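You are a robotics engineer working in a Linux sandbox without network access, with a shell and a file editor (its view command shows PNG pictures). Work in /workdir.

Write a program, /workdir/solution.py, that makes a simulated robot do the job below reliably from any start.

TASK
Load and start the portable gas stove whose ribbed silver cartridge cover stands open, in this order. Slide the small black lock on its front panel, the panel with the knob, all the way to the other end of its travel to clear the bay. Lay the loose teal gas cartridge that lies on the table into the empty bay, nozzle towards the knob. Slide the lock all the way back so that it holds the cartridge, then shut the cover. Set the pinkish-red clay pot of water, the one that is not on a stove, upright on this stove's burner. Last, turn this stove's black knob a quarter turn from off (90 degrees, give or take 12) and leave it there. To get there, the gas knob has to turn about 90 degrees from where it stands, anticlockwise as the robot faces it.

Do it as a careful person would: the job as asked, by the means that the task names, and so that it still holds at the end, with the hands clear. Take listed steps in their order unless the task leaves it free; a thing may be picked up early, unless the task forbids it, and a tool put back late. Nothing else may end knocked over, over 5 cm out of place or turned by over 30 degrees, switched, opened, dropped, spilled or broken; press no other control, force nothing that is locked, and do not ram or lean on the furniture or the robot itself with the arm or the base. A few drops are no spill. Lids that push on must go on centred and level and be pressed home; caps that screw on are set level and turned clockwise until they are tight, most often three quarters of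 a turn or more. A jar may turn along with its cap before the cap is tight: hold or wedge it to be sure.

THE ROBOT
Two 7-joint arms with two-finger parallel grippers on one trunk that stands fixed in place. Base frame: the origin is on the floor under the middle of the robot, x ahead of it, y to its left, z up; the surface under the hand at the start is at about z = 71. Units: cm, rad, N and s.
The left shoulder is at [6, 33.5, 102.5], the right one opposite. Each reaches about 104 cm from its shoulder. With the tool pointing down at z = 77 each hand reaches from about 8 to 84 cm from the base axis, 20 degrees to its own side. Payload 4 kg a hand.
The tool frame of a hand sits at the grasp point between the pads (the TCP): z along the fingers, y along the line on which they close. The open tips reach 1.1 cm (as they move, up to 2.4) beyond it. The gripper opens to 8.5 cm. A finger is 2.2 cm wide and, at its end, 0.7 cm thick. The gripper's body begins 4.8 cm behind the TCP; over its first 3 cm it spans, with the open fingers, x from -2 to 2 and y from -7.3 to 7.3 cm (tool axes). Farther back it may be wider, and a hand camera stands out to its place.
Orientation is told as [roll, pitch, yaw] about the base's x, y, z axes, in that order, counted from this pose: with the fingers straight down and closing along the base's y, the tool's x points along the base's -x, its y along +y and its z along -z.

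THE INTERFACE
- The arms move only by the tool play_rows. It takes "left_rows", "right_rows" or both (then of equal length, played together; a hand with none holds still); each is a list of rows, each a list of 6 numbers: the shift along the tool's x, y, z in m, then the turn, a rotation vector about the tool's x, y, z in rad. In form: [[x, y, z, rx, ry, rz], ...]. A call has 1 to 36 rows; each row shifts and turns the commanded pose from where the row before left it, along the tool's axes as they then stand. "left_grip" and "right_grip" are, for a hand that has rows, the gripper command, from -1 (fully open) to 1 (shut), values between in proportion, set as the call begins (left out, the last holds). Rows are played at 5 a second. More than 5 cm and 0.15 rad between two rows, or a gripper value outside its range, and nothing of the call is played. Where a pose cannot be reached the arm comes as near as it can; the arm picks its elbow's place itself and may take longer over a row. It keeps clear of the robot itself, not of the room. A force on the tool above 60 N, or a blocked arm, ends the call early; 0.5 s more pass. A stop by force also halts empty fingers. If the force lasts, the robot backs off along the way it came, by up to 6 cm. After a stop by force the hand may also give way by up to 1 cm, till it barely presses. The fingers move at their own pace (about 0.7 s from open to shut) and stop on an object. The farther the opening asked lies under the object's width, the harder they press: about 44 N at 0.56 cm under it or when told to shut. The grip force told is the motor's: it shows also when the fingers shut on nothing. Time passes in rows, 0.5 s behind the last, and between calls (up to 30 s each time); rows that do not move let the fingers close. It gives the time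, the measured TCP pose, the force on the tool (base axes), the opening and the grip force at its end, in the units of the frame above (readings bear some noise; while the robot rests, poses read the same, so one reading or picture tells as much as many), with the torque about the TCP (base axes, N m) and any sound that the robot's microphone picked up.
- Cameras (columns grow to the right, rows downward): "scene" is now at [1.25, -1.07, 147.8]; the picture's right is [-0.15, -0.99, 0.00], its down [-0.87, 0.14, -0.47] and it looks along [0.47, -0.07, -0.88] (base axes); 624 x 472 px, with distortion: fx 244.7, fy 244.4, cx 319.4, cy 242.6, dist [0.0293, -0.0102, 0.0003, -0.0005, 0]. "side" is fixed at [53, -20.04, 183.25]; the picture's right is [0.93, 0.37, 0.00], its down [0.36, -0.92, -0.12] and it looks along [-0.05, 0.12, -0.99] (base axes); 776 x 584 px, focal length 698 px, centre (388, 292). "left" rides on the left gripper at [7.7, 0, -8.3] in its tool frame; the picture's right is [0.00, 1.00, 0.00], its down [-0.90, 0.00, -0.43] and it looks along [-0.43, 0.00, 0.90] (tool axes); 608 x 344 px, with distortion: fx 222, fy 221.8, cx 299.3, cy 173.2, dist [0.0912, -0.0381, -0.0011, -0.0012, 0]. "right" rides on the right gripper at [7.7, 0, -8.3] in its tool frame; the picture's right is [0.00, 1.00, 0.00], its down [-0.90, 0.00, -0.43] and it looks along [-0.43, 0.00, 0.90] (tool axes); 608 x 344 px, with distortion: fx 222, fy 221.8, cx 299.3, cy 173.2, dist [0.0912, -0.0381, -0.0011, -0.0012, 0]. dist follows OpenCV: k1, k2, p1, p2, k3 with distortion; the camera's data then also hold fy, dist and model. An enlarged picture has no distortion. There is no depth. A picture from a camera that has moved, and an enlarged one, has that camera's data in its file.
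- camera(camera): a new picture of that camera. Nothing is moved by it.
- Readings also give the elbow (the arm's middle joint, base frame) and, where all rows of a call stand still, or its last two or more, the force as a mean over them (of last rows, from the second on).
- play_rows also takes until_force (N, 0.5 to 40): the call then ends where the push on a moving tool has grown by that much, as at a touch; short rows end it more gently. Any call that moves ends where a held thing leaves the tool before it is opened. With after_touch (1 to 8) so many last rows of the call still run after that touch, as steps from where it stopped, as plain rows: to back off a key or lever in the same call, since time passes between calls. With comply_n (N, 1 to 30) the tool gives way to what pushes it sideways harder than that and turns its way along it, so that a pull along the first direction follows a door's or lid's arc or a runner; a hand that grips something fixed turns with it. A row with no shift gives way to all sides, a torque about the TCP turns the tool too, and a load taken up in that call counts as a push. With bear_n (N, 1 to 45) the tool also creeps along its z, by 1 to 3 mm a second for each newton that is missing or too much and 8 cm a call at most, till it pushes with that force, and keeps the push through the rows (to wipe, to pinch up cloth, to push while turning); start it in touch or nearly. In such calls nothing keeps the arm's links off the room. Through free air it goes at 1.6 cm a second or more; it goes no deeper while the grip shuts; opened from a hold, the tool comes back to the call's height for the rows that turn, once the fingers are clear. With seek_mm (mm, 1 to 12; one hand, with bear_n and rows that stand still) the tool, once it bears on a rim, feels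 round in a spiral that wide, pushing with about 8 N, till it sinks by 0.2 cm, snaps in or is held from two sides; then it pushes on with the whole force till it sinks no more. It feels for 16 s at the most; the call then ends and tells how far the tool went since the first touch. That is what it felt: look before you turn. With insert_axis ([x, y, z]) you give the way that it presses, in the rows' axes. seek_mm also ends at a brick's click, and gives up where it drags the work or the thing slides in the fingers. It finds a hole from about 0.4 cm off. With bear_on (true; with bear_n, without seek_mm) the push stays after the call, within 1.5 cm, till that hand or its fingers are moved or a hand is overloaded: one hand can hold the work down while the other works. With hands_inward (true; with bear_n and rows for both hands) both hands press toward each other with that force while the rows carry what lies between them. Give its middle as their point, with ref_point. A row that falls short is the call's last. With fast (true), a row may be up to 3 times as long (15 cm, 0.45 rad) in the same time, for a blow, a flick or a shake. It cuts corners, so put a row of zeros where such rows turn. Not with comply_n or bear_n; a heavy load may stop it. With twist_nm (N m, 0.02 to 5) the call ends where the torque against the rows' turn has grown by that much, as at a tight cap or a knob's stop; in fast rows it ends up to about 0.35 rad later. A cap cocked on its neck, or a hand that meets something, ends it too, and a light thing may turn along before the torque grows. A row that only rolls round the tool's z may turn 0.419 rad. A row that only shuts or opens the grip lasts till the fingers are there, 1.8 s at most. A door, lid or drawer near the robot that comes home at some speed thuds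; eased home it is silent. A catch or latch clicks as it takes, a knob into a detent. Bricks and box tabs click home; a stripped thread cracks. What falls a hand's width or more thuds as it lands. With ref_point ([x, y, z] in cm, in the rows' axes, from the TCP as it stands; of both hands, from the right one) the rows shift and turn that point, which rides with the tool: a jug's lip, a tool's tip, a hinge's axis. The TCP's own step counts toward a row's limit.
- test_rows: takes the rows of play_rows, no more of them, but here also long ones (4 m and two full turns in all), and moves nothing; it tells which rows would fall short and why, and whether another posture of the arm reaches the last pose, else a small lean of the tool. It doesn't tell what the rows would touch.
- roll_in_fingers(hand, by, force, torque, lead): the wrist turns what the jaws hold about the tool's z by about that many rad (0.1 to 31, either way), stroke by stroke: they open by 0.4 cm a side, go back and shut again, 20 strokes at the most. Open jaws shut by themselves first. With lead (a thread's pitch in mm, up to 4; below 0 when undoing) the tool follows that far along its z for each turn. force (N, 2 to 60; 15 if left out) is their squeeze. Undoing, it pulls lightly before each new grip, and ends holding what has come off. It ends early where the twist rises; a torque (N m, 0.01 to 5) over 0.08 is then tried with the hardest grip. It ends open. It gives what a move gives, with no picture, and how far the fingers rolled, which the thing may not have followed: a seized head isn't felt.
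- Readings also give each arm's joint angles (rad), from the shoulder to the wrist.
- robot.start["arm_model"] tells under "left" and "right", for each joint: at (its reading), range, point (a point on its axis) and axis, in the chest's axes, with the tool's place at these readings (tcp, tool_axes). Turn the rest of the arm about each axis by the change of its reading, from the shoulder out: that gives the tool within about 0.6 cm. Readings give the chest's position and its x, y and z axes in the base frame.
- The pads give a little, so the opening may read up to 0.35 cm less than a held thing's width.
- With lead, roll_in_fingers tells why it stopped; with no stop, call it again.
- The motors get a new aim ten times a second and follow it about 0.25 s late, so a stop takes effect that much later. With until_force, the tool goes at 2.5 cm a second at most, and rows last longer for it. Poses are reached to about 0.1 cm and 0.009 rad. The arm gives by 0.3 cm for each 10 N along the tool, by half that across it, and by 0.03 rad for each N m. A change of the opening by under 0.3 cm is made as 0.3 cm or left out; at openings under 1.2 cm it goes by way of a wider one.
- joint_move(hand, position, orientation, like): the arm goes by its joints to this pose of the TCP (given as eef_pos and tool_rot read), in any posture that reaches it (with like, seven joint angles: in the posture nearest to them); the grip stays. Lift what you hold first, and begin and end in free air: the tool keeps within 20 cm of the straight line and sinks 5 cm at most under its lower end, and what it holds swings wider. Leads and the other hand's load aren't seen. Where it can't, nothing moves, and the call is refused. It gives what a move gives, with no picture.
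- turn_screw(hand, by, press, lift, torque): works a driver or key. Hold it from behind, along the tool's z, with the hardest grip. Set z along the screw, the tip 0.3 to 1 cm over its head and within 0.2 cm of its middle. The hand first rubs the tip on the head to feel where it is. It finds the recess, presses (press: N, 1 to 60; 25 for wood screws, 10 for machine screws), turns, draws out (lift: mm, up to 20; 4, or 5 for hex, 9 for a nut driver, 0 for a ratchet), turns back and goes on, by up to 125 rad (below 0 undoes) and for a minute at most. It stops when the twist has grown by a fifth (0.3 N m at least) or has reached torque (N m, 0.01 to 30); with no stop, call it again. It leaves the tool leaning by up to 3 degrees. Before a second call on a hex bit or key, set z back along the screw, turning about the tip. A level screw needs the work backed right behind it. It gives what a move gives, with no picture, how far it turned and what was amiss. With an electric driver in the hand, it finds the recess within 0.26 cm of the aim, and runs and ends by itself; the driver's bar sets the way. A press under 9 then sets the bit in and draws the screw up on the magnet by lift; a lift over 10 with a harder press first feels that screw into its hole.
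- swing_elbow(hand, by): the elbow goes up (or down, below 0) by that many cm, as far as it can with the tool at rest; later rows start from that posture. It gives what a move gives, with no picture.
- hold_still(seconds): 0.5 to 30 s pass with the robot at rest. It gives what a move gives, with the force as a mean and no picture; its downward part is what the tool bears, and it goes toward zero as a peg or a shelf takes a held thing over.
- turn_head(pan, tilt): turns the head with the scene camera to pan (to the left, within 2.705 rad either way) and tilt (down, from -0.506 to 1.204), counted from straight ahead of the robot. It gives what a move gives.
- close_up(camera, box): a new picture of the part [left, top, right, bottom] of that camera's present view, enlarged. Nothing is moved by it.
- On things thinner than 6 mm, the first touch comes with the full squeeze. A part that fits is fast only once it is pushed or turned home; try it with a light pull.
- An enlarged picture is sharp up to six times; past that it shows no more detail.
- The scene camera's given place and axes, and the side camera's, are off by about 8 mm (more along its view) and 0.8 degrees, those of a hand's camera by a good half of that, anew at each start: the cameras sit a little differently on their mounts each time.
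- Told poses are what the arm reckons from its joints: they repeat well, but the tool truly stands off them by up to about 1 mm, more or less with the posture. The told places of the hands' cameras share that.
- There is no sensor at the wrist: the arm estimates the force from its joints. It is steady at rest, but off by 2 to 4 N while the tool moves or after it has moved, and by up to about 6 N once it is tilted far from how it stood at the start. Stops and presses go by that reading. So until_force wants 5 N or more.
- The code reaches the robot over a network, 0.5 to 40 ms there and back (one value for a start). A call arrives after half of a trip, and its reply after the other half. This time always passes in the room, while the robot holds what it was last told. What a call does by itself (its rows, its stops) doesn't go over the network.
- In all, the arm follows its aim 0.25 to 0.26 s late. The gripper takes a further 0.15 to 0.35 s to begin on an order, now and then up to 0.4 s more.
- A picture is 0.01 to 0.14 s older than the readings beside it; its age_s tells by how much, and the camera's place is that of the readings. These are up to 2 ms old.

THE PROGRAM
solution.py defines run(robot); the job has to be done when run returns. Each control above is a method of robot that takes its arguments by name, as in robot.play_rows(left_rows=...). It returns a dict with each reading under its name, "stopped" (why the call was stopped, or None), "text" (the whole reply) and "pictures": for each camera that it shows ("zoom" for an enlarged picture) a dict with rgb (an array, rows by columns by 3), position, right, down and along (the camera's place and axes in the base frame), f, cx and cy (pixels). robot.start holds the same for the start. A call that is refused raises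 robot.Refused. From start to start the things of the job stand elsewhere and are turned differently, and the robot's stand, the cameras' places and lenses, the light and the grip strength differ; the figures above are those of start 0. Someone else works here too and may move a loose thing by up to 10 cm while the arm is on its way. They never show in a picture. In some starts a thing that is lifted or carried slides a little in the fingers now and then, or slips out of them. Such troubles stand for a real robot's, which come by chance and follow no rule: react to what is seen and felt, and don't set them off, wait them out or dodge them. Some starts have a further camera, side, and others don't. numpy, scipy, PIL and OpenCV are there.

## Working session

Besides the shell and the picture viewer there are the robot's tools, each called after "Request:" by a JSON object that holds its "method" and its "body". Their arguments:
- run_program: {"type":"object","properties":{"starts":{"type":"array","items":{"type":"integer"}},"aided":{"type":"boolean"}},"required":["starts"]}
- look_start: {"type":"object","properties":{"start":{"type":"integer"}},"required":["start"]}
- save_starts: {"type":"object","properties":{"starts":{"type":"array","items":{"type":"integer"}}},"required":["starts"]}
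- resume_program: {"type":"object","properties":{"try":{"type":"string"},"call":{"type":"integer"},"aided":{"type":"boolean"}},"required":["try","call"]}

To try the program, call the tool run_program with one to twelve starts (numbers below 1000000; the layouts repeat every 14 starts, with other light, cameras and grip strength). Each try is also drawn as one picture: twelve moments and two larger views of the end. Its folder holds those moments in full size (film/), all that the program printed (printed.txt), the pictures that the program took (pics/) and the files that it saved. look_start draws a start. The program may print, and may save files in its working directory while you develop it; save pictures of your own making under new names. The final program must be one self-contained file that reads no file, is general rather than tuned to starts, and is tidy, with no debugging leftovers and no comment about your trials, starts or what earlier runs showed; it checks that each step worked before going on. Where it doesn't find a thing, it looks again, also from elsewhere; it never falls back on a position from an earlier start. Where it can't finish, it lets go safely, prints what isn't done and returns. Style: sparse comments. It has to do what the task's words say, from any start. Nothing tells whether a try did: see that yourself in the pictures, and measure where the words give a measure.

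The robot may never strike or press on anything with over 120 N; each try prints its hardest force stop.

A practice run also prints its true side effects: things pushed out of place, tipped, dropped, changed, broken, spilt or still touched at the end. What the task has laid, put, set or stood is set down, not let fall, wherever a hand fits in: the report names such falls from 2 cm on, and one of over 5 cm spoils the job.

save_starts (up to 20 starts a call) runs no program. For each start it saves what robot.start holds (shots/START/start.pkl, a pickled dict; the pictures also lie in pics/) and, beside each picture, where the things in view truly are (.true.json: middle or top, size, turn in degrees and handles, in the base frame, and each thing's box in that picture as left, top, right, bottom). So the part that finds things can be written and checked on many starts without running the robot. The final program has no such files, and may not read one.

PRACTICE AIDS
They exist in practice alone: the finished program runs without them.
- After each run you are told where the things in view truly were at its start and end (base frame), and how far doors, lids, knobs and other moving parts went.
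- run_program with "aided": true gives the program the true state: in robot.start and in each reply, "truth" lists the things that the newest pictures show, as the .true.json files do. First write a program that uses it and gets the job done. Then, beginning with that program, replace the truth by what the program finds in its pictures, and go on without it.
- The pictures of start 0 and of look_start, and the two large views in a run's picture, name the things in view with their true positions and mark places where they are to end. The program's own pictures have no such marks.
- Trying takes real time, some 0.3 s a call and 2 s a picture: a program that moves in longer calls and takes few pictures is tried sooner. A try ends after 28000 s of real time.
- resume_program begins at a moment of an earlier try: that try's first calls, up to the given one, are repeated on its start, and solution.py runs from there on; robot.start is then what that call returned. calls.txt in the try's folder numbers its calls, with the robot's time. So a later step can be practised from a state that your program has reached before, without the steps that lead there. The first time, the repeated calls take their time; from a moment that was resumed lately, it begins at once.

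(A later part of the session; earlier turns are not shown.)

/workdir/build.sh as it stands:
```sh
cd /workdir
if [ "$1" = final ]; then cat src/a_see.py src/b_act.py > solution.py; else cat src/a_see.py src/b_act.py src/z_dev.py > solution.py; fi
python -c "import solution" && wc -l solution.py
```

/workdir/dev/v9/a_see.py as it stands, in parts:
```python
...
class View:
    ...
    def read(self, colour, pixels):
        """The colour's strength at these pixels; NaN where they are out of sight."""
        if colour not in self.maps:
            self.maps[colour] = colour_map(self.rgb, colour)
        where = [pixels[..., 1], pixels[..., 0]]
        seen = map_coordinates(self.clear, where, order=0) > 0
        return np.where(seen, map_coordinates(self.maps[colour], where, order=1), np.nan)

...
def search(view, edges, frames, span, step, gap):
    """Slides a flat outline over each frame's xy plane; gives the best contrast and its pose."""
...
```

Request:
{"method": "run_program", "body": {"starts": [617,622,757,703,718,701], "aided": true}}

```text
start 617: the program ran to its end; ended at 264 s after 156 calls; force stops 0; side effects: none; picture: runs/074_start617/film.png
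truly, at the start (base frame, cm): cartridge lock middle [38.9, 11.1, 78.2], slid to 4.2 (shut 0.0, open 4.2); gas cartridge middle [47.8, -12.0, 74.2], turned -90.0 degrees; first stove cartridge bay top [46.1, 9.2, 72.9], turned -86.0 degrees; cartridge cover middle [46.8, 0.8, 77.3], turned to 100.0 degrees (shut 0.0, open 100.0); clay pot middle [84.1, -15.3, 74.5], turned 48.0 degrees; first stove burner top [43.7, 26.2, 80.9], turned -86.0 degrees; gas knob middle [31.0, 7.9, 76.1], turned to 0.0 degrees (shut 0.0, open 100.0); wind guard middle [43.7, 26.2, 80.9], turned -86.0 degrees; gas stove middle [44.0, 21.4, 76.0], turned -86.0 degrees; folded hand towel middle [41.1, 48.1, 72.2], its own corners [[31.7, 53.3, 71.3], [31.6, 52.5, 71.9], [30.7, 51.6, 72.4], [32.3, 53.3, 73.0]], 27% lying open; wooden pestle middle [43.1, 72.2, 85.1], turned -100.0 degrees
truly, at the end (base frame, cm): cartridge lock middle [38.9, 11.1, 78.2], slid to 4.2 (shut 0.0, open 4.2); gas cartridge middle [46.3, 9.4, 76.2], turned -86.0 degrees; first stove cartridge bay top [46.1, 9.2, 72.9], turned -86.0 degrees; cartridge cover middle [46.2, 7.7, 78.9], turned to -0.0 degrees (shut 0.0, open 100.0); clay pot middle [44.1, 26.1, 84.4], turned 7.0 degrees; first stove burner top [43.7, 26.2, 80.9], turned -86.0 degrees; gas knob middle [31.0, 7.9, 76.1], turned to 90.4 degrees (shut 0.0, open 100.0); wind guard middle [43.7, 26.2, 80.9], turned -86.0 degrees; wooden pestle middle [43.1, 72.2, 85.1], turned -100.0 degrees; folded hand towel middle [41.1, 48.1, 72.2], its own corners [[31.7, 53.3, 71.3], [31.6, 52.5, 71.9], [30.7, 51.6, 72.4], [32.3, 53.3, 73.0]], 27% lying open; gas stove middle [44.0, 21.4, 76.0], turned -86.0 degrees
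truly, parts that move: cartridge lock slides from 0 (shut) to 42 (open) mm: 42 at the start, -0 to 42 on the way, 42 at the end; cartridge cover turns from 0 (shut) to 100 (open) degrees: 100 at the start, -0 to 100 on the way, -0 at the end; gas knob turns from 0 (shut) to 100 (open) degrees: 0 at the start, 0 to 90.4 on the way, 90.4 at the end
Done.

start 622: the program ran to its end; ended at 267 s after 156 calls; force stops 0; side effects: none; picture: runs/074_start622/film.png
truly, at the start (base frame, cm): cartridge lock middle [43.9, 11.1, 78.2], slid to 4.2 (shut 0.0, open 4.2); gas cartridge middle [52.9, -12.0, 74.2], turned -90.0 degrees; first stove cartridge bay top [51.1, 9.2, 72.9], turned -85.0 degrees; cartridge cover middle [51.8, 0.8, 77.3], turned to 100.0 degrees (shut 0.0, open 100.0); clay pot middle [88.4, -17.5, 74.5], turned -151.0 degrees; first stove burner top [48.7, 26.2, 80.9], turned -85.0 degrees; gas knob middle [36.0, 7.9, 76.1], turned to 0.0 degrees (shut 0.0, open 100.0); wind guard middle [48.7, 26.2, 80.9], turned -85.0 degrees; gas stove middle [49.0, 21.4, 76.0], turned -85.0 degrees; folded hand towel middle [46.1, 48.1, 72.2], its own corners [[36.7, 53.3, 71.3], [36.6, 52.5, 71.9], [35.7, 51.6, 72.4], [37.3, 53.4, 73.0]], 27% lying open; wooden pestle middle [48.1, 72.2, 85.1], turned -100.0 degrees
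truly, at the end (base frame, cm): cartridge lock middle [43.9, 11.0, 78.2], slid to 4.2 (shut 0.0, open 4.2); gas cartridge middle [51.3, 9.2, 76.2], turned -84.0 degrees; first stove cartridge bay top [51.1, 9.2, 72.9], turned -85.0 degrees; cartridge cover middle [51.2, 7.7, 78.9], turned to -0.0 degrees (shut 0.0, open 100.0); clay pot middle [48.3, 26.7, 84.4], turned 177.0 degrees; first stove burner top [48.7, 26.2, 80.9], turned -85.0 degrees; gas knob middle [36.0, 7.9, 76.1], turned to 89.7 degrees (shut 0.0, open 100.0); wind guard middle [48.7, 26.2, 80.9], turned -85.0 degrees; wooden pestle middle [48.1, 72.2, 85.1], turned -100.0 degrees; folded hand towel middle [46.1, 48.1, 72.2], its own corners [[36.7, 53.3, 71.3], [36.6, 52.5, 71.9], [35.7, 51.6, 72.4], [37.3, 53.4, 73.0]], 27% lying open; gas stove middle [49.0, 21.4, 76.0], turned -85.0 degrees
truly, parts that move: cartridge lock slides from 0 (shut) to 42 (open) mm: 42 at the start, -0 to 42 on the way, 42 at the end; cartridge cover turns from 0 (shut) to 100 (open) degrees: 100 at the start, -0 to 100 on the way, -0 at the end; gas knob turns from 0 (shut) to 100 (open) degrees: 0 at the start, 0 to 89.7 on the way, 89.7 at the end
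Done.

start 757: the program ran to its end; ended at 265 s after 156 calls; force stops 0; side effects: none; picture: runs/074_start757/film.png
truly, at the start (base frame, cm): cartridge lock middle [38.9, 11.1, 78.2], slid to 4.2 (shut 0.0, open 4.2); gas cartridge middle [47.8, -12.0, 74.2], turned -90.0 degrees; first stove cartridge bay top [46.1, 9.2, 72.9], turned -86.0 degrees; cartridge cover middle [46.8, 0.8, 77.3], turned to 100.0 degrees (shut 0.0, open 100.0); clay pot middle [84.1, -15.3, 74.5], turned 48.0 degrees; first stove burner top [43.7, 26.2, 80.9], turned -86.0 degrees; gas knob middle [31.0, 7.9, 76.1], turned to 0.0 degrees (shut 0.0, open 100.0); wind guard middle [43.7, 26.2, 80.9], turned -86.0 degrees; gas stove middle [44.0, 21.4, 76.0], turned -86.0 degrees; folded hand towel middle [41.1, 48.1, 72.2], its own corners [[31.7, 53.3, 71.3], [31.6, 52.5, 71.9], [30.7, 51.6, 72.4], [32.3, 53.3, 73.0]], 27% lying open; wooden pestle middle [43.1, 72.2, 85.1], turned -100.0 degrees
truly, at the end (base frame, cm): cartridge lock middle [38.9, 11.0, 78.2], slid to 4.2 (shut 0.0, open 4.2); gas cartridge middle [46.7, 9.0, 76.2], turned -84.0 degrees; first stove cartridge bay top [46.2, 9.2, 72.9], turned -85.0 degrees; cartridge cover middle [46.2, 7.7, 78.9], turned to -0.0 degrees (shut 0.0, open 100.0); clay pot middle [44.4, 25.8, 84.4], turned 2.0 degrees; first stove burner top [43.7, 26.1, 80.9], turned -85.0 degrees; gas knob middle [31.0, 7.8, 76.1], turned to 91.0 degrees (shut 0.0, open 100.0); wind guard middle [43.7, 26.1, 80.9], turned -85.0 degrees; wooden pestle middle [43.1, 72.2, 85.1], turned -100.0 degrees; folded hand towel middle [41.1, 48.1, 72.2], its own corners [[31.7, 53.3, 71.3], [31.6, 52.5, 71.9], [30.7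, 51.6, 72.4], [32.3, 53.3, 73.0]], 27% lying open; gas stove middle [44.0, 21.3, 76.0], turned -85.0 degrees
truly, parts that move: cartridge lock slides from 0 (shut) to 42 (open) mm: 42 at the start, -0 to 42 on the way, 42 at the end; cartridge cover turns from 0 (shut) to 100 (open) degrees: 100 at the start, -0 to 100 on the way, -0 at the end; gas knob turns from 0 (shut) to 100 (open) degrees: 0 at the start, 0 to 91 on the way, 91 at the end
Done.

start 703: the program ran to its end; ended at 291 s after 173 calls; force stops 0; side effects: none; picture: runs/074_start703/film.png
truly, at the start (base frame, cm): cartridge lock middle [38.9, 11.1, 78.2], slid to 4.2 (shut 0.0, open 4.2); gas cartridge middle [47.9, -12.0, 74.2], turned -90.0 degrees; first stove cartridge bay top [46.1, 9.2, 72.9], turned -85.0 degrees; cartridge cover middle [46.8, 0.8, 77.3], turned to 100.0 degrees (shut 0.0, open 100.0); clay pot middle [80.1, -14.2, 74.5], turned -83.0 degrees; first stove burner top [43.7, 26.2, 80.9], turned -85.0 degrees; gas knob middle [31.0, 7.9, 76.1], turned to 0.0 degrees (shut 0.0, open 100.0); wind guard middle [43.7, 26.2, 80.9], turned -85.0 degrees; gas stove middle [44.0, 21.4, 76.0], turned -85.0 degrees; folded hand towel middle [41.1, 48.1, 72.2], its own corners [[31.7, 53.3, 71.3], [31.6, 52.5, 71.9], [30.7, 51.6, 72.4], [32.3, 53.4, 73.0]], 27% lying open
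truly, at the end (base frame, cm): cartridge lock middle [38.9, 11.0, 78.2], slid to 4.2 (shut 0.0, open 4.2); gas cartridge middle [46.6, 9.3, 76.2], turned -85.0 degrees; first stove cartridge bay top [46.1, 9.2, 72.9], turned -85.0 degrees; cartridge cover middle [46.2, 7.7, 78.9], turned to -0.0 degrees (shut 0.0, open 100.0); clay pot middle [43.5, 26.6, 84.4], turned -155.0 degrees; first stove burner top [43.7, 26.2, 80.9], turned -85.0 degrees; gas knob middle [31.0, 7.9, 76.1], turned to 91.0 degrees (shut 0.0, open 100.0); wind guard middle [43.7, 26.2, 80.9], turned -85.0 degrees; wooden pestle middle [43.1, 72.2, 85.1], turned -100.0 degrees; folded hand towel middle [41.1, 48.1, 72.2], its own corners [[31.7, 53.3, 71.3], [31.6, 52.5, 71.9], [30.7, 51.6, 72.4], [32.3, 53.4, 73.0]], 27% lying open; gas stove middle [44.0, 21.4, 76.0], turned -85.0 degrees
truly, parts that move: cartridge lock slides from 0 (shut) to 42 (open) mm: 42 at the start, -0 to 42 on the way, 42 at the end; cartridge cover turns from 0 (shut) to 100 (open) degrees: 100 at the start, -0 to 100 on the way, -0 at the end; gas knob turns from 0 (shut) to 100 (open) degrees: 0 at the start, 0 to 91 on the way, 91 at the end
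Interrupted: stopped in row 4 (right hand): the held thing left the tool; the commanded pose is now the measured one
Done.

start 718: the program ran to its end; ended at 269 s after 160 calls; force stops 0; side effects: none; picture: runs/074_start718/film.png
truly, at the start (base frame, cm): cartridge lock middle [43.9, 6.1, 78.2], slid to 4.2 (shut 0.0, open 4.2); gas cartridge middle [52.8, -17.0, 74.2], turned -90.0 degrees; first stove cartridge bay top [51.1, 4.2, 72.9], turned -86.0 degrees; cartridge cover middle [51.8, -4.2, 77.3], turned to 100.0 degrees (shut 0.0, open 100.0); clay pot middle [90.9, -0.3, 74.5], turned -78.0 degrees; first stove burner top [48.7, 21.2, 80.9], turned -86.0 degrees; gas knob middle [36.0, 2.9, 76.1], turned to 0.0 degrees (shut 0.0, open 100.0); wind guard middle [48.7, 21.2, 80.9], turned -86.0 degrees; gas stove middle [49.0, 16.4, 76.0], turned -86.0 degrees; folded hand towel middle [46.1, 43.1, 72.2], its own corners [[36.7, 48.3, 71.3], [36.6, 47.5, 71.9], [35.7, 46.6, 72.4], [37.3, 48.3, 73.0]], 27% lying open; wooden pestle middle [48.1, 67.2, 85.1], turned -100.0 degrees
truly, at the end (base frame, cm): cartridge lock middle [43.8, 5.9, 78.2], slid to 4.2 (shut 0.0, open 4.2); gas cartridge middle [51.2, 3.7, 76.2], turned -86.0 degrees; first stove cartridge bay top [51.0, 4.1, 72.9], turned -86.0 degrees; cartridge cover middle [51.1, 2.6, 78.9], turned to -0.0 degrees (shut 0.0, open 100.0); clay pot middle [49.4, 21.2, 84.4], turned -63.0 degrees; first stove burner top [48.6, 21.0, 80.9], turned -86.0 degrees; gas knob middle [35.9, 2.8, 76.1], turned to 90.2 degrees (shut 0.0, open 100.0); wooden pestle middle [48.1, 67.2, 85.1], turned -100.0 degrees; wind guard middle [48.7, 21.1, 80.9], turned -86.0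 degrees; folded hand towel middle [46.1, 43.1, 72.2], its own corners [[36.7, 48.3, 71.3], [36.6, 47.5, 71.9], [35.7, 46.6, 72.4], [37.3, 48.3, 73.0]], 27% lying open; wooden mortar middle [46.7, 70.4, 79.4], turned -50.0 degrees
truly, parts that move: cartridge lock slides from 0 (shut) to 42 (open) mm: 42 at the start, -0 to 42 on the way, 42 at the end; cartridge cover turns from 0 (shut) to 100 (open) degrees: 100 at the start, -0 to 100 on the way, -0 at the end; gas knob turns from 0 (shut) to 100 (open) degrees: 0 at the start, 0 to 90.2 on the way, 90.2 at the end
Done.

start 701: the program ran to its end; ended at 255 s after 156 calls; force stops 0; side effects: none; picture: runs/074_start701/film.png
truly, at the start (base frame, cm): cartridge lock middle [38.9, 11.1, 78.2], slid to 4.2 (shut 0.0, open 4.2); gas cartridge middle [47.8, -12.0, 74.2], turned -90.0 degrees; first stove cartridge bay top [46.1, 9.2, 72.9], turned -86.0 degrees; cartridge cover middle [46.8, 0.8, 77.3], turned to 100.0 degrees (shut 0.0, open 100.0); clay pot middle [84.1, -15.3, 74.5], turned 48.0 degrees; first stove burner top [43.7, 26.2, 80.9], turned -86.0 degrees; gas knob middle [31.0, 7.9, 76.1], turned to 0.0 degrees (shut 0.0, open 100.0); wind guard middle [43.7, 26.2, 80.9], turned -86.0 degrees; gas stove middle [44.0, 21.4, 76.0], turned -86.0 degrees
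truly, at the end (base frame, cm): cartridge lock middle [38.9, 10.9, 78.2], slid to 4.2 (shut 0.0, open 4.2); gas cartridge middle [46.0, 8.9, 76.2], turned -85.0 degrees; first stove cartridge bay top [46.2, 9.1, 72.9], turned -85.0 degrees; cartridge cover middle [46.3, 7.7, 78.9], turned to -0.0 degrees (shut 0.0, open 100.0); clay pot middle [44.2, 25.8, 84.4], turned 2.0 degrees; first stove burner top [43.7, 26.1, 80.9], turned -85.0 degrees; gas knob middle [31.0, 7.8, 76.1], turned to 92.5 degrees (shut 0.0, open 100.0); wind guard middle [43.7, 26.1, 80.9], turned -85.0 degrees; wooden pestle middle [43.1, 72.2, 85.1], turned -100.0 degrees; folded hand towel middle [41.1, 48.1, 72.2], its own corners [[31.7, 53.3, 71.3], [31.6, 52.5, 71.9], [30.7, 51.6, 72.4], [32.3, 53.3, 73.0]], 27% lying open; gas stove middle [44.0, 21.3, 76.0], turned -85.0 degrees
truly, parts that move: cartridge lock slides from 0 (shut) to 42 (open) mm: 42 at the start, -0 to 42 on the way, 42 at the end; cartridge cover turns from 0 (shut) to 100 (open) degrees: 100 at the start, -0 to 100 on the way, -0 at the end; gas knob turns from 0 (shut) to 100 (open) degrees: 0 at the start, 0 to 92.5 on the way, 92.5 at the end
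Done.
```

```bash
cd /workdir; cat > dev/audit.py <<'E'
import glob,re,sys,collections,numpy as np
D=collections.defaultdict(list)
for d in sorted(sum((glob.glob(f'/workdir/runs/{p}*') for p in sys.argv[1:]),[])):
    try: L=open(d+'/log.txt').read().split('\n')
    except Exception: continue
    tag=d[-3:]; fits=[]
    for k,l in enumerate(L):
        m=re.search(r'#\d+ (mount_by_pads|fit_stove_and_mount|see_cartridge|fit_pose) .* (\d\.\d+)\)$',l)
        if m:
            if m[1] in('mount_by_pads','fit_stove_and_mount'): D[m[1]].append((float(m[2]),tag))
            else: fits.append(float(m[2]))
        m=re.search(r'== (\w+) (.*)',l)
        if m:
            if fits and m[1] in('cartridge_seated','pot_still_there','cartridge_still_there','cartridge_in_hand','view_cartridge','inspect'):
                bad=m[2] in('False','None') and m[1]!='inspect'
                D[m[1]+(' NO' if bad else '')].append((max(fits),tag))
            if m[1]=='read_knob': D['read_knob fit'].append((max(fits or [9]),tag))
            fits=[]
        m=re.search(r'#\d+ (flame_seen|cover_angle|knob_angle|lock_place) (\S+)$',l)
        if m:
            if m[2]=='None': D[m[1]+' None'].append((0,tag))
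            elif m[1]=='lock_place':
                v=float(m[2]); D['lock margin'].append((round(0.3-(9.65-v if v>7.5 else v-5.45),2),tag))
            elif m[1]=='knob_angle':
                v=float(m[2]); D['knob '+('off' if v<20 else 'pushed' if v<85 else 'lit')].append((v,tag))
            else: D[m[1]].append((float(m[2]),tag))
        for key in('REFUSED','joint_move','would fall short','see_pot None'):
            if key in l and k>3: D[key].append((0,tag))
for k,v in D.items():
    v.sort(); print(f'{k:26s} n={len(v):3d} low',' '.join(f'{a:g}@{t}' for a,t in v[:4]),'| med %g'%v[len(v)//2][0],'high',' '.join(f'{a:g}@{t}' for a,t in v[-2:]))
E
python dev/audit.py 062 063 065 066 074
```

```text
mount_by_pads              n= 35 low 0.91@531 0.95@402 0.95@402 0.95@622 | med 1 high 1@718 1@757
fit_stove_and_mount        n= 35 low 1@211 1@401 1@402 1@402 | med 1 high 1@718 1@757
lock margin                n=183 low 0.2@211 0.2@211 0.2@402 0.2@406 | med 0.25 high 0.4@757 0.45@701
inspect                    n=152 low 0.98@403 0.98@403 0.98@411 0.98@411 | med 1 high 1@757 1@757
see_pot None               n= 43 low 0@211 0@401 0@402 0@402 | med 0 high 0@718 0@757
view_cartridge             n= 47 low 0.74@522 0.93@532 0.94@522 0.94@522 | med 1 high 1@718 1@757
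cover_angle None           n= 47 low 0@211 0@401 0@402 0@402 | med 0 high 0@718 0@757
cartridge_still_there      n= 47 low 0.83@522 0.91@532 0.93@523 0.94@532 | med 0.99 high 1@622 1@718
cartridge_in_hand          n=145 low 0.81@526 0.81@617 0.82@405 0.82@412 | med 0.97 high 1@757 1@757
cartridge_seated           n= 35 low 0.7@532 0.72@504 0.75@617 0.8@411 | med 0.95 high 1@524 1@701
cover_angle                n= 35 low 0.3@411 0.41@402 0.43@211 0.43@521 | med 0.77 high 1.97@718 1.99@701
pot_still_there            n=140 low 0.63@701 0.66@528 0.74@411 0.74@532 | med 0.89 high 0.99@524 0.99@531
knob off                   n= 35 low -1.08@411 -0.92@412 -0.79@211 -0.64@405 | med 0 high 0.65@622 1.07@701
read_knob fit              n= 70 low 0.96@701 1@211 1@211 1@401 | med 1 high 1@757 1@757
knob pushed                n= 35 low 68.93@402 69.72@703 69.93@530 70.05@402 | med 74 high 78.43@404 78.9@411
knob lit                   n= 35 low 90.7@411 90.76@412 90.89@521 91.74@211 | med 93.12 high 94.68@527 95.23@409
flame_seen                 n= 35 low 47@504 71@524 78@527 84@406 | med 243 high 447@211 455@407
would fall short           n=  4 low 0@402 0@405 0@411 0@411 | med 0 high 0@411 0@411
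joint_move                 n=  7 low 0@401 0@402 0@405 0@411 | med 0 high 0@527 0@703
cartridge_seated NO        n= 12 low 0@411 0@522 0@522 0@522 | med 0 high 0@703 0.05@406
```

```bash
cd /workdir; sh build.sh final; awk 'length>110' solution.py; cp solution.py dev/final_v10.py
```

```text
1298 solution.py
```

Request:
{"method": "run_program", "body": {"starts": [801,802,803,804,805,806,807,808,809,810,811,812], "aided": false}}

```text
start 801: the program ran to its end; ended at 264 s after 156 calls; force stops 0; side effects: none; picture: runs/075_start801/film.png
truly, at the start (base frame, cm): cartridge lock middle [38.9, 11.1, 78.2], slid to 4.2 (shut 0.0, open 4.2); gas cartridge middle [47.8, -12.0, 74.2], turned -90.0 degrees; first stove cartridge bay top [46.1, 9.2, 72.9], turned -86.0 degrees; cartridge cover middle [46.8, 0.8, 77.3], turned to 100.0 degrees (shut 0.0, open 100.0); clay pot middle [80.1, -14.2, 74.5], turned -83.0 degrees; first stove burner top [43.7, 26.2, 80.9], turned -86.0 degrees; gas knob middle [31.0, 7.9, 76.1], turned to 0.0 degrees (shut 0.0, open 100.0); wind guard middle [43.7, 26.2, 80.9], turned -86.0 degrees; gas stove middle [44.0, 21.4, 76.0], turned -86.0 degrees; folded hand towel middle [41.1, 48.1, 72.2], its own corners [[31.7, 53.3, 71.3], [31.6, 52.5, 71.9], [30.7, 51.6, 72.4], [32.3, 53.3, 73.0]], 27% lying open
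truly, at the end (base frame, cm): cartridge lock middle [38.9, 11.1, 78.2], slid to 4.2 (shut 0.0, open 4.2); gas cartridge middle [46.1, 9.2, 76.2], turned -85.0 degrees; first stove cartridge bay top [46.1, 9.2, 72.9], turned -86.0 degrees; cartridge cover middle [46.2, 7.7, 78.9], turned to -0.0 degrees (shut 0.0, open 100.0); clay pot middle [43.4, 26.5, 84.4], turned -155.0 degrees; first stove burner top [43.7, 26.2, 80.9], turned -86.0 degrees; gas knob middle [31.0, 7.9, 76.1], turned to 91.3 degrees (shut 0.0, open 100.0); wind guard middle [43.7, 26.2, 80.9], turned -86.0 degrees; wooden pestle middle [43.1, 72.2, 85.1], turned -100.0 degrees; folded hand towel middle [41.1, 48.1, 72.2], its own corners [[31.7, 53.3, 71.3], [31.6, 52.5, 71.9], [30.7, 51.6, 72.4], [32.3, 53.3, 73.0]], 27% lying open; gas stove middle [44.0, 21.4, 76.0], turned -86.0 degrees
truly, parts that move: cartridge lock slides from 0 (shut) to 42 (open) mm: 42 at the start, -0 to 42 on the way, 42 at the end; cartridge cover turns from 0 (shut) to 100 (open) degrees: 100 at the start, -0 to 100 on the way, -0 at the end; gas knob turns from 0 (shut) to 100 (open) degrees: 0 at the start, 0 to 91.3 on the way, 91.3 at the end
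Done.

start 802: the program ran to its end; ended at 267 s after 160 calls; force stops 0; side effects: none; picture: runs/075_start802/film.png
truly, at the start (base frame, cm): cartridge lock middle [43.9, 6.1, 78.2], slid to 4.2 (shut 0.0, open 4.2); gas cartridge middle [52.8, -17.0, 74.2], turned -90.0 degrees; first stove cartridge bay top [51.1, 4.2, 72.9], turned -86.0 degrees; cartridge cover middle [51.8, -4.2, 77.3], turned to 100.0 degrees (shut 0.0, open 100.0); clay pot middle [90.9, -0.3, 74.5], turned -78.0 degrees; first stove burner top [48.7, 21.2, 80.9], turned -86.0 degrees; gas knob middle [36.0, 2.9, 76.1], turned to 0.0 degrees (shut 0.0, open 100.0); wind guard middle [48.7, 21.2, 80.9], turned -86.0 degrees; gas stove middle [49.0, 16.4, 76.0], turned -86.0 degrees; folded hand towel middle [46.1, 43.1, 72.2], its own corners [[36.7, 48.3, 71.3], [36.6, 47.5, 71.9], [35.7, 46.6, 72.4], [37.3, 48.3, 73.0]], 27% lying open
truly, at the end (base frame, cm): cartridge lock middle [43.9, 6.0, 78.2], slid to 4.2 (shut 0.0, open 4.2); gas cartridge middle [51.6, 4.7, 76.1], turned -86.0 degrees; first stove cartridge bay top [51.1, 4.2, 72.9], turned -85.0 degrees; cartridge cover middle [51.2, 2.7, 78.9], turned to -0.0 degrees (shut 0.0, open 100.0); clay pot middle [48.8, 21.3, 84.4], turned -65.0 degrees; first stove burner top [48.7, 21.2, 80.9], turned -85.0 degrees; gas knob middle [36.0, 2.9, 76.1], turned to 90.3 degrees (shut 0.0, open 100.0); wooden pestle middle [48.1, 67.2, 85.1], turned -100.0 degrees; folded hand towel middle [46.1, 43.1, 72.2], its own corners [[36.7, 48.3, 71.3], [36.6, 47.5, 71.9], [35.7, 46.6, 72.4], [37.3, 48.3, 73.0]], 27% lying open; wind guard middle [48.7, 21.2, 80.9], turned -85.0 degrees; wooden mortar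 middle [46.7, 70.4, 79.4], turned -50.0 degrees
truly, parts that move: cartridge lock slides from 0 (shut) to 42 (open) mm: 42 at the start, -0 to 42 on the way, 42 at the end; cartridge cover turns from 0 (shut) to 100 (open) degrees: 100 at the start, -0 to 100 on the way, -0 at the end; gas knob turns from 0 (shut) to 100 (open) degrees: 0 at the start, 0 to 90.3 on the way, 90.3 at the end
Done.

start 803: the program ran to its end; ended at 268 s after 161 calls; force stops 0; side effects: none; picture: runs/075_start803/film.png
truly, at the start (base frame, cm): cartridge lock middle [43.9, 1.1, 78.2], slid to 4.2 (shut 0.0, open 4.2); gas cartridge middle [52.9, -22.0, 74.2], turned -90.0 degrees; first stove cartridge bay top [51.1, -0.8, 72.9], turned -85.0 degrees; cartridge cover middle [51.8, -9.2, 77.3], turned to 100.0 degrees (shut 0.0, open 100.0); clay pot middle [89.8, -7.0, 74.5], turned -174.0 degrees; first stove burner top [48.7, 16.2, 80.9], turned -85.0 degrees; gas knob middle [36.0, -2.1, 76.1], turned to 0.0 degrees (shut 0.0, open 100.0); wind guard middle [48.7, 16.2, 80.9], turned -85.0 degrees; gas stove middle [49.0, 11.4, 76.0], turned -85.0 degrees; folded hand towel middle [46.1, 38.1, 72.2], its own corners [[36.7, 43.3, 71.3], [36.6, 42.5, 71.9], [35.7, 41.6, 72.4], [37.3, 43.4, 73.0]], 27% lying open
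truly, at the end (base frame, cm): cartridge lock middle [43.9, 1.1, 78.2], slid to 4.2 (shut 0.0, open 4.2); gas cartridge middle [51.6, -0.4, 76.2], turned -86.0 degrees; first stove cartridge bay top [51.1, -0.8, 72.9], turned -85.0 degrees; cartridge cover middle [51.2, -2.2, 78.9], turned to -0.0 degrees (shut 0.0, open 100.0); clay pot middle [48.9, 16.2, 84.4], turned 155.0 degrees; first stove burner top [48.7, 16.2, 80.9], turned -85.0 degrees; gas knob middle [36.0, -2.1, 76.1], turned to 91.5 degrees (shut 0.0, open 100.0); wooden pestle middle [48.1, 62.2, 85.1], turned -100.0 degrees; wooden mortar middle [46.7, 65.4, 79.4], turned -50.0 degrees; folded hand towel middle [46.1, 38.1, 72.2], its own corners [[36.7, 43.3, 71.3], [36.6, 42.5, 71.9], [35.7, 41.6, 72.4], [37.3, 43.4, 73.0]], 27% lying open; chopping board middle [48.1, 62.5, 72.9], turned -90.0 degrees; wind guard middle [48.7, 16.2, 80.9], turned -85.0 degrees
truly, parts that move: cartridge lock slides from 0 (shut) to 42 (open) mm: 42 at the start, -0 to 42 on the way, 42 at the end; cartridge cover turns from 0 (shut) to 100 (open) degrees: 100 at the start, -0 to 100 on the way, -0 at the end; gas knob turns from 0 (shut) to 100 (open) degrees: 0 at the start, 0 to 91.5 on the way, 91.5 at the end
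Done.

start 804: the program ran to its end; ended at 257 s after 156 calls; force stops 0; side effects: none; picture: runs/075_start804/film.png
truly, at the start (base frame, cm): cartridge lock middle [43.9, 11.1, 78.2], slid to 4.2 (shut 0.0, open 4.2); gas cartridge middle [52.9, -12.0, 74.2], turned -90.0 degrees; first stove cartridge bay top [51.1, 9.2, 72.9], turned -85.0 degrees; cartridge cover middle [51.8, 0.8, 77.3], turned to 100.0 degrees (shut 0.0, open 100.0); clay pot middle [88.4, -17.5, 74.5], turned -151.0 degrees; first stove burner top [48.7, 26.2, 80.9], turned -85.0 degrees; gas knob middle [36.0, 7.9, 76.1], turned to 0.0 degrees (shut 0.0, open 100.0); wind guard middle [48.7, 26.2, 80.9], turned -85.0 degrees; gas stove middle [49.0, 21.4, 76.0], turned -85.0 degrees; folded hand towel middle [46.1, 48.1, 72.2], its own corners [[36.7, 53.3, 71.3], [36.6, 52.5, 71.9], [35.7, 51.6, 72.4], [37.3, 53.4, 73.0]], 27% lying open
truly, at the end (base frame, cm): cartridge lock middle [43.9, 11.1, 78.2], slid to 4.2 (shut 0.0, open 4.2); gas cartridge middle [51.4, 9.6, 76.2], turned -86.0 degrees; first stove cartridge bay top [51.1, 9.2, 72.9], turned -86.0 degrees; cartridge cover middle [51.2, 7.8, 78.9], turned to -0.0 degrees (shut 0.0, open 100.0); clay pot middle [48.2, 26.3, 84.4], turned 178.0 degrees; first stove burner top [48.7, 26.2, 80.9], turned -86.0 degrees; gas knob middle [36.0, 7.9, 76.1], turned to 92.4 degrees (shut 0.0, open 100.0); wind guard middle [48.7, 26.2, 80.9], turned -86.0 degrees; wooden pestle middle [48.1, 72.2, 85.1], turned -100.0 degrees; folded hand towel middle [46.1, 48.1, 72.2], its own corners [[36.7, 53.3, 71.3], [36.6, 52.5, 71.9], [35.7, 51.6, 72.4], [37.3, 53.4, 73.0]], 27% lying open; gas stove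 middle [49.0, 21.4, 76.0], turned -86.0 degrees
truly, parts that move: cartridge lock slides from 0 (shut) to 42 (open) mm: 42 at the start, -0 to 42 on the way, 42 at the end; cartridge cover turns from 0 (shut) to 100 (open) degrees: 100 at the start, -0 to 100 on the way, -0 at the end; gas knob turns from 0 (shut) to 100 (open) degrees: 0 at the start, 0 to 92.4 on the way, 92.4 at the end
Done.

start 805: the program ran to its end; ended at 254 s after 156 calls; force stops 0; side effects: none; picture: runs/075_start805/film.png
truly, at the start (base frame, cm): cartridge lock middle [43.9, 6.1, 78.2], slid to 4.2 (shut 0.0, open 4.2); gas cartridge middle [52.8, -17.0, 74.2], turned -90.0 degrees; first stove cartridge bay top [51.1, 4.2, 72.9], turned -86.0 degrees; cartridge cover middle [51.8, -4.2, 77.3], turned to 100.0 degrees (shut 0.0, open 100.0); clay pot middle [91.0, -22.9, 74.5], turned -132.0 degrees; first stove burner top [48.7, 21.2, 80.9], turned -86.0 degrees; gas knob middle [36.0, 2.9, 76.1], turned to 0.0 degrees (shut 0.0, open 100.0); wind guard middle [48.7, 21.2, 80.9], turned -86.0 degrees; gas stove middle [49.0, 16.4, 76.0], turned -86.0 degrees; folded hand towel middle [46.1, 43.1, 72.2], its own corners [[36.7, 48.3, 71.3], [36.6, 47.5, 71.9], [35.7, 46.6, 72.4], [37.3, 48.3, 73.0]], 27% lying open
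truly, at the end (base frame, cm): cartridge lock middle [43.9, 6.0, 78.2], slid to 4.2 (shut 0.0, open 4.2); gas cartridge middle [51.5, 4.5, 76.2], turned -85.0 degrees; first stove cartridge bay top [51.2, 4.2, 72.9], turned -85.0 degrees; cartridge cover middle [51.2, 2.7, 78.9], turned to -0.0 degrees (shut 0.0, open 100.0); clay pot middle [49.3, 21.1, 84.4], turned -174.0 degrees; first stove burner top [48.7, 21.2, 80.9], turned -85.0 degrees; gas knob middle [36.0, 2.9, 76.1], turned to 90.4 degrees (shut 0.0, open 100.0); wooden pestle middle [48.1, 67.2, 85.1], turned -100.0 degrees; folded hand towel middle [46.1, 43.1, 72.2], its own corners [[36.7, 48.3, 71.3], [36.6, 47.5, 71.9], [35.7, 46.6, 72.4], [37.3, 48.3, 73.0]], 27% lying open; wind guard middle [48.7, 21.2, 80.9], turned -85.0 degrees; wooden mortar middle [46.7, 70.4, 79.4], turned -50.0 degrees
truly, parts that move: cartridge lock slides from 0 (shut) to 42 (open) mm: 42 at the start, -0 to 42 on the way, 42 at the end; cartridge cover turns from 0 (shut) to 100 (open) degrees: 100 at the start, -0 to 100 on the way, -0 at the end; gas knob turns from 0 (shut) to 100 (open) degrees: 0 at the start, 0 to 90.4 on the way, 90.4 at the end
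Done.

start 806: the program ran to its end; ended at 247 s after 156 calls; force stops 0; side effects: none; picture: runs/075_start806/film.png
truly, at the start (base frame, cm): cartridge lock middle [38.9, 1.1, 78.2], slid to 4.2 (shut 0.0, open 4.2); gas cartridge middle [47.8, -22.0, 74.2], turned -90.0 degrees; first stove cartridge bay top [46.1, -0.8, 72.9], turned -86.0 degrees; cartridge cover middle [46.8, -9.2, 77.3], turned to 100.0 degrees (shut 0.0, open 100.0); clay pot middle [78.1, -24.0, 74.5], turned 178.0 degrees; first stove burner top [43.7, 16.2, 80.9], turned -86.0 degrees; gas knob middle [31.0, -2.1, 76.1], turned to 0.0 degrees (shut 0.0, open 100.0); wind guard middle [43.7, 16.2, 80.9], turned -86.0 degrees; gas stove middle [44.0, 11.4, 76.0], turned -86.0 degrees; folded hand towel middle [41.1, 38.1, 72.2], its own corners [[31.7, 43.3, 71.3], [31.6, 42.5, 71.9], [30.7, 41.6, 72.4], [32.3, 43.3, 73.0]], 27% lying open
truly, at the end (base frame, cm): cartridge lock middle [38.8, 0.9, 78.2], slid to 4.2 (shut 0.0, open 4.2); gas cartridge middle [46.0, -0.6, 76.2], turned -85.0 degrees; first stove cartridge bay top [46.1, -0.9, 72.9], turned -85.0 degrees; cartridge cover middle [46.2, -2.4, 78.9], turned to -0.0 degrees (shut 0.0, open 100.0); clay pot middle [44.5, 16.2, 84.4], turned 129.0 degrees; first stove burner top [43.6, 16.1, 80.9], turned -85.0 degrees; gas knob middle [30.9, -2.2, 76.1], turned to 88.3 degrees (shut 0.0, open 100.0); wooden pestle middle [43.1, 62.2, 85.1], turned -100.0 degrees; wooden mortar middle [41.7, 65.4, 79.4], turned -50.0 degrees; folded hand towel middle [41.1, 38.1, 72.2], its own corners [[31.7, 43.3, 71.3], [31.6, 42.5, 71.9], [30.7, 41.6, 72.4], [32.3, 43.3, 73.0]], 27% lying open; chopping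 board middle [43.1, 62.5, 72.9], turned -90.0 degrees; wind guard middle [43.6, 16.1, 80.9], turned -86.0 degrees; non-slip mat middle [42.8, 61.3, 71.2], turned -90.0 degrees
truly, parts that move: cartridge lock slides from 0 (shut) to 42 (open) mm: 42 at the start, -0 to 42 on the way, 42 at the end; cartridge cover turns from 0 (shut) to 100 (open) degrees: 100 at the start, -0 to 100 on the way, -0 at the end; gas knob turns from 0 (shut) to 100 (open) degrees: 0 at the start, 0 to 88.4 on the way, 88.3 at the end
Done.

start 807: the program ran to its end; ended at 255 s after 156 calls; force stops 0; side effects: none; picture: runs/075_start807/film.png
truly, at the start (base frame, cm): cartridge lock middle [43.9, 6.1, 78.2], slid to 4.2 (shut 0.0, open 4.2); gas cartridge middle [52.8, -17.0, 74.2], turned -90.0 degrees; first stove cartridge bay top [51.1, 4.2, 72.9], turned -86.0 degrees; cartridge cover middle [51.8, -4.2, 77.3], turned to 100.0 degrees (shut 0.0, open 100.0); clay pot middle [92.1, -8.9, 74.5], turned -1.0 degrees; first stove burner top [48.7, 21.2, 80.9], turned -86.0 degrees; gas knob middle [36.0, 2.9, 76.1], turned to 0.0 degrees (shut 0.0, open 100.0); wind guard middle [48.7, 21.2, 80.9], turned -86.0 degrees; gas stove middle [49.0, 16.4, 76.0], turned -86.0 degrees; folded hand towel middle [46.1, 43.1, 72.2], its own corners [[36.7, 48.3, 71.3], [36.6, 47.5, 71.9], [35.7, 46.6, 72.4], [37.3, 48.3, 73.0]], 27% lying open
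truly, at the end (base frame, cm): cartridge lock middle [43.9, 6.1, 78.2], slid to 4.2 (shut 0.0, open 4.2); gas cartridge middle [51.6, 4.5, 76.2], turned -85.0 degrees; first stove cartridge bay top [51.1, 4.2, 72.9], turned -86.0 degrees; cartridge cover middle [51.2, 2.7, 78.9], turned to -0.0 degrees (shut 0.0, open 100.0); clay pot middle [48.5, 21.3, 84.4], turned -28.0 degrees; first stove burner top [48.7, 21.2, 80.9], turned -86.0 degrees; gas knob middle [36.0, 2.9, 76.1], turned to 90.5 degrees (shut 0.0, open 100.0); wooden pestle middle [48.1, 67.2, 85.1], turned -100.0 degrees; folded hand towel middle [46.1, 43.1, 72.2], its own corners [[36.7, 48.3, 71.3], [36.6, 47.5, 71.9], [35.7, 46.6, 72.4], [37.3, 48.3, 73.0]], 27% lying open; wind guard middle [48.7, 21.2, 80.9], turned -86.0 degrees; wooden mortar middle [46.7, 70.4, 79.4], turned -50.0 degrees
truly, parts that move: cartridge lock slides from 0 (shut) to 42 (open) mm: 42 at the start, -0 to 42 on the way, 42 at the end; cartridge cover turns from 0 (shut) to 100 (open) degrees: 100 at the start, -0 to 100 on the way, -0 at the end; gas knob turns from 0 (shut) to 100 (open) degrees: 0 at the start, 0 to 90.5 on the way, 90.5 at the end
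Done.

start 808: the program ran to its end; ended at 260 s after 157 calls; force stops 0; side effects: none; picture: runs/075_start808/film.png
truly, at the start (base frame, cm): cartridge lock middle [48.9, 6.1, 78.2], slid to 4.2 (shut 0.0, open 4.2); gas cartridge middle [57.9, -17.0, 74.2], turned -90.0 degrees; first stove cartridge bay top [56.1, 4.2, 72.9], turned -85.0 degrees; cartridge cover middle [56.8, -4.2, 77.3], turned to 100.0 degrees (shut 0.0, open 100.0); clay pot middle [89.2, -23.4, 74.5], turned 44.0 degrees; first stove burner top [53.7, 21.2, 80.9], turned -85.0 degrees; gas knob middle [41.0, 2.9, 76.1], turned to 0.0 degrees (shut 0.0, open 100.0); wind guard middle [53.7, 21.2, 80.9], turned -85.0 degrees; gas stove middle [54.0, 16.4, 76.0], turned -85.0 degrees; folded hand towel middle [51.1, 43.1, 72.2], its own corners [[41.7, 48.3, 71.3], [41.6, 47.5, 71.9], [40.7, 46.6, 72.4], [42.3, 48.4, 73.0]], 27% lying open
truly, at the end (base frame, cm): cartridge lock middle [48.9, 6.1, 78.2], slid to 4.2 (shut 0.0, open 4.2); gas cartridge middle [56.3, 4.2, 76.2], turned -86.0 degrees; first stove cartridge bay top [56.1, 4.2, 72.9], turned -86.0 degrees; cartridge cover middle [56.2, 2.8, 78.9], turned to -0.0 degrees (shut 0.0, open 100.0); clay pot middle [53.6, 21.7, 84.4], turned 0.0 degrees; first stove burner top [53.7, 21.2, 80.9], turned -86.0 degrees; gas knob middle [41.0, 2.9, 76.1], turned to 92.2 degrees (shut 0.0, open 100.0); wooden pestle middle [53.1, 67.2, 85.1], turned -100.0 degrees; folded hand towel middle [51.1, 43.1, 72.2], its own corners [[41.7, 48.3, 71.3], [41.6, 47.5, 71.9], [40.7, 46.6, 72.4], [42.3, 48.4, 73.0]], 27% lying open; wind guard middle [53.7, 21.2, 80.9], turned -86.0 degrees; wooden mortar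 middle [51.7, 70.4, 79.4], turned -50.0 degrees
truly, parts that move: cartridge lock slides from 0 (shut) to 42 (open) mm: 42 at the start, -0 to 42 on the way, 42 at the end; cartridge cover turns from 0 (shut) to 100 (open) degrees: 100 at the start, -0 to 100 on the way, -0 at the end; gas knob turns from 0 (shut) to 100 (open) degrees: 0 at the start, 0 to 92.2 on the way, 92.2 at the end
Done.

start 809: the program ran to its end; ended at 259 s after 156 calls; force stops 0; side effects: none; picture: runs/075_start809/film.png
truly, at the start (base frame, cm): cartridge lock middle [43.9, 6.1, 78.2], slid to 4.2 (shut 0.0, open 4.2); gas cartridge middle [52.8, -17.0, 74.2], turned -90.0 degrees; first stove cartridge bay top [51.1, 4.2, 72.9], turned -86.0 degrees; cartridge cover middle [51.8, -4.2, 77.3], turned to 100.0 degrees (shut 0.0, open 100.0); clay pot middle [90.4, -13.7, 74.5], turned -80.0 degrees; first stove burner top [48.7, 21.2, 80.9], turned -86.0 degrees; gas knob middle [36.0, 2.9, 76.1], turned to 0.0 degrees (shut 0.0, open 100.0); wind guard middle [48.7, 21.2, 80.9], turned -86.0 degrees; gas stove middle [49.0, 16.4, 76.0], turned -86.0 degrees; folded hand towel middle [46.1, 43.1, 72.2], its own corners [[36.7, 48.3, 71.3], [36.6, 47.5, 71.9], [35.7, 46.6, 72.4], [37.3, 48.3, 73.0]], 27% lying open
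truly, at the end (base frame, cm): cartridge lock middle [43.9, 6.1, 78.2], slid to 4.2 (shut 0.0, open 4.2); gas cartridge middle [51.0, 4.0, 76.2], turned -84.0 degrees; first stove cartridge bay top [51.1, 4.2, 72.9], turned -86.0 degrees; cartridge cover middle [51.2, 2.7, 78.9], turned to -0.0 degrees (shut 0.0, open 100.0); clay pot middle [48.7, 21.3, 84.4], turned -63.0 degrees; first stove burner top [48.7, 21.2, 80.9], turned -86.0 degrees; gas knob middle [36.0, 2.9, 76.1], turned to 90.2 degrees (shut 0.0, open 100.0); wooden pestle middle [48.1, 67.2, 85.1], turned -100.0 degrees; folded hand towel middle [46.1, 43.1, 72.2], its own corners [[36.7, 48.3, 71.3], [36.6, 47.5, 71.9], [35.7, 46.6, 72.4], [37.3, 48.3, 73.0]], 27% lying open; wind guard middle [48.7, 21.2, 80.9], turned -86.0 degrees; wooden mortar middle [46.7, 70.4, 79.4], turned -50.0 degrees
truly, parts that move: cartridge lock slides from 0 (shut) to 42 (open) mm: 42 at the start, -0 to 42 on the way, 42 at the end; cartridge cover turns from 0 (shut) to 100 (open) degrees: 100 at the start, -0 to 100 on the way, -0 at the end; gas knob turns from 0 (shut) to 100 (open) degrees: 0 at the start, 0 to 90.2 on the way, 90.2 at the end
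Done.

start 810: the program ran to its end; ended at 277 s after 174 calls; force stops 0; side effects: none; picture: runs/075_start810/film.png
truly, at the start (base frame, cm): cartridge lock middle [43.9, 6.1, 78.2], slid to 4.2 (shut 0.0, open 4.2); gas cartridge middle [52.8, -17.0, 74.2], turned -90.0 degrees; first stove cartridge bay top [51.1, 4.2, 72.9], turned -86.0 degrees; cartridge cover middle [51.8, -4.2, 77.3], turned to 100.0 degrees (shut 0.0, open 100.0); clay pot middle [84.0, -25.3, 74.5], turned -117.0 degrees; first stove burner top [48.7, 21.2, 80.9], turned -86.0 degrees; gas knob middle [36.0, 2.9, 76.1], turned to 0.0 degrees (shut 0.0, open 100.0); wind guard middle [48.7, 21.2, 80.9], turned -86.0 degrees; gas stove middle [49.0, 16.4, 76.0], turned -86.0 degrees; folded hand towel middle [46.1, 43.1, 72.2], its own corners [[36.7, 48.3, 71.3], [36.6, 47.5, 71.9], [35.7, 46.6, 72.4], [37.3, 48.3, 73.0]], 27% lying open
truly, at the end (base frame, cm): cartridge lock middle [43.9, 6.1, 78.2], slid to 4.2 (shut 0.0, open 4.2); gas cartridge middle [51.2, 4.5, 76.2], turned -86.0 degrees; first stove cartridge bay top [51.1, 4.2, 72.9], turned -86.0 degrees; cartridge cover middle [51.2, 2.7, 78.9], turned to -0.0 degrees (shut 0.0, open 100.0); clay pot middle [49.5, 21.4, 84.4], turned -175.0 degrees; first stove burner top [48.7, 21.2, 80.9], turned -86.0 degrees; gas knob middle [36.0, 2.9, 76.1], turned to 91.2 degrees (shut 0.0, open 100.0); wooden pestle middle [48.1, 67.2, 85.1], turned -100.0 degrees; folded hand towel middle [46.1, 43.1, 72.2], its own corners [[36.7, 48.3, 71.3], [36.6, 47.5, 71.9], [35.7, 46.6, 72.4], [37.3, 48.3, 73.0]], 27% lying open; wind guard middle [48.7, 21.2, 80.9], turned -86.0 degrees; wooden mortar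 middle [46.7, 70.4, 79.4], turned -50.0 degrees
truly, parts that move: cartridge lock slides from 0 (shut) to 42 (open) mm: 42 at the start, -0 to 42 on the way, 42 at the end; cartridge cover turns from 0 (shut) to 100 (open) degrees: 100 at the start, -0 to 100 on the way, -0 at the end; gas knob turns from 0 (shut) to 100 (open) degrees: 0 at the start, 0 to 91.2 on the way, 91.2 at the end
Interrupted: stopped in row 5 (right hand): the held thing left the tool; the commanded pose is now the measured one
Done.

start 811: the program ran to its end; ended at 247 s after 157 calls; force stops 0; side effects: none; picture: runs/075_start811/film.png
truly, at the start (base frame, cm): cartridge lock middle [48.9, 6.1, 78.2], slid to 4.2 (shut 0.0, open 4.2); gas cartridge middle [57.8, -17.0, 74.2], turned -90.0 degrees; first stove cartridge bay top [56.1, 4.2, 72.9], turned -86.0 degrees; cartridge cover middle [56.8, -4.2, 77.3], turned to 100.0 degrees (shut 0.0, open 100.0); clay pot middle [84.8, -17.1, 74.5], turned 8.0 degrees; first stove burner top [53.7, 21.2, 80.9], turned -86.0 degrees; gas knob middle [41.0, 2.9, 76.1], turned to 0.0 degrees (shut 0.0, open 100.0); wind guard middle [53.7, 21.2, 80.9], turned -86.0 degrees; gas stove middle [54.0, 16.4, 76.0], turned -86.0 degrees; folded hand towel middle [51.1, 43.1, 72.2], its own corners [[41.7, 48.3, 71.3], [41.6, 47.5, 71.9], [40.7, 46.6, 72.4], [42.3, 48.3, 73.0]], 27% lying open
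truly, at the end (base frame, cm): cartridge lock middle [48.9, 6.1, 78.2], slid to 4.2 (shut 0.0, open 4.2); gas cartridge middle [56.1, 4.5, 76.2], turned -86.0 degrees; first stove cartridge bay top [56.1, 4.2, 72.9], turned -86.0 degrees; cartridge cover middle [56.2, 2.7, 78.9], turned to -0.0 degrees (shut 0.0, open 100.0); clay pot middle [54.3, 21.2, 84.4], turned -26.0 degrees; first stove burner top [53.7, 21.2, 80.9], turned -86.0 degrees; gas knob middle [41.0, 2.9, 76.1], turned to 91.3 degrees (shut 0.0, open 100.0); wooden pestle middle [53.1, 67.2, 85.1], turned -100.0 degrees; folded hand towel middle [51.1, 43.1, 72.2], its own corners [[41.7, 48.3, 71.3], [41.6, 47.5, 71.9], [40.7, 46.6, 72.4], [42.3, 48.3, 73.0]], 27% lying open; wind guard middle [53.7, 21.2, 80.9], turned -86.0 degrees; wooden mortar middle [51.7, 70.4, 79.4], turned -50.0 degrees
truly, parts that move: cartridge lock slides from 0 (shut) to 42 (open) mm: 42 at the start, -0 to 42 on the way, 42 at the end; cartridge cover turns from 0 (shut) to 100 (open) degrees: 100 at the start, -0 to 100 on the way, -0 at the end; gas knob turns from 0 (shut) to 100 (open) degrees: 0 at the start, 0 to 91.3 on the way, 91.3 at the end
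Done.

start 812: the program ran to its end; ended at 250 s after 156 calls; force stops 0; side effects: none; picture: runs/075_start812/film.png
truly, at the start (base frame, cm): cartridge lock middle [43.9, 6.1, 78.2], slid to 4.2 (shut 0.0, open 4.2); gas cartridge middle [52.8, -17.0, 74.2], turned -90.0 degrees; first stove cartridge bay top [51.1, 4.2, 72.9], turned -86.0 degrees; cartridge cover middle [51.8, -4.2, 77.3], turned to 100.0 degrees (shut 0.0, open 100.0); clay pot middle [81.6, -16.5, 74.5], turned -175.0 degrees; first stove burner top [48.7, 21.2, 80.9], turned -86.0 degrees; gas knob middle [36.0, 2.9, 76.1], turned to 0.0 degrees (shut 0.0, open 100.0); wind guard middle [48.7, 21.2, 80.9], turned -86.0 degrees; gas stove middle [49.0, 16.4, 76.0], turned -86.0 degrees; folded hand towel middle [46.1, 43.1, 72.2], its own corners [[36.7, 48.3, 71.3], [36.6, 47.5, 71.9], [35.7, 46.6, 72.4], [37.3, 48.3, 73.0]], 27% lying open
truly, at the end (base frame, cm): cartridge lock middle [43.9, 6.1, 78.2], slid to 4.2 (shut 0.0, open 4.2); gas cartridge middle [51.4, 3.9, 76.2], turned -85.0 degrees; first stove cartridge bay top [51.1, 4.2, 72.9], turned -86.0 degrees; cartridge cover middle [51.2, 2.7, 78.9], turned to -0.0 degrees (shut 0.0, open 100.0); clay pot middle [48.8, 21.4, 84.4], turned 144.0 degrees; first stove burner top [48.7, 21.2, 80.9], turned -86.0 degrees; gas knob middle [36.0, 2.9, 76.1], turned to 90.1 degrees (shut 0.0, open 100.0); wooden pestle middle [48.1, 67.2, 85.1], turned -100.0 degrees; folded hand towel middle [46.1, 43.1, 72.2], its own corners [[36.7, 48.3, 71.3], [36.6, 47.5, 71.9], [35.7, 46.6, 72.4], [37.3, 48.3, 73.0]], 27% lying open; wind guard middle [48.7, 21.2, 80.9], turned -86.0 degrees; wooden mortar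 middle [46.7, 70.4, 79.4], turned -50.0 degrees
truly, parts that move: cartridge lock slides from 0 (shut) to 42 (open) mm: 42 at the start, -0 to 42 on the way, 42 at the end; cartridge cover turns from 0 (shut) to 100 (open) degrees: 100 at the start, -0 to 100 on the way, -0 at the end; gas knob turns from 0 (shut) to 100 (open) degrees: 0 at the start, 0 to 90.1 on the way, 90.1 at the end
Done.
```

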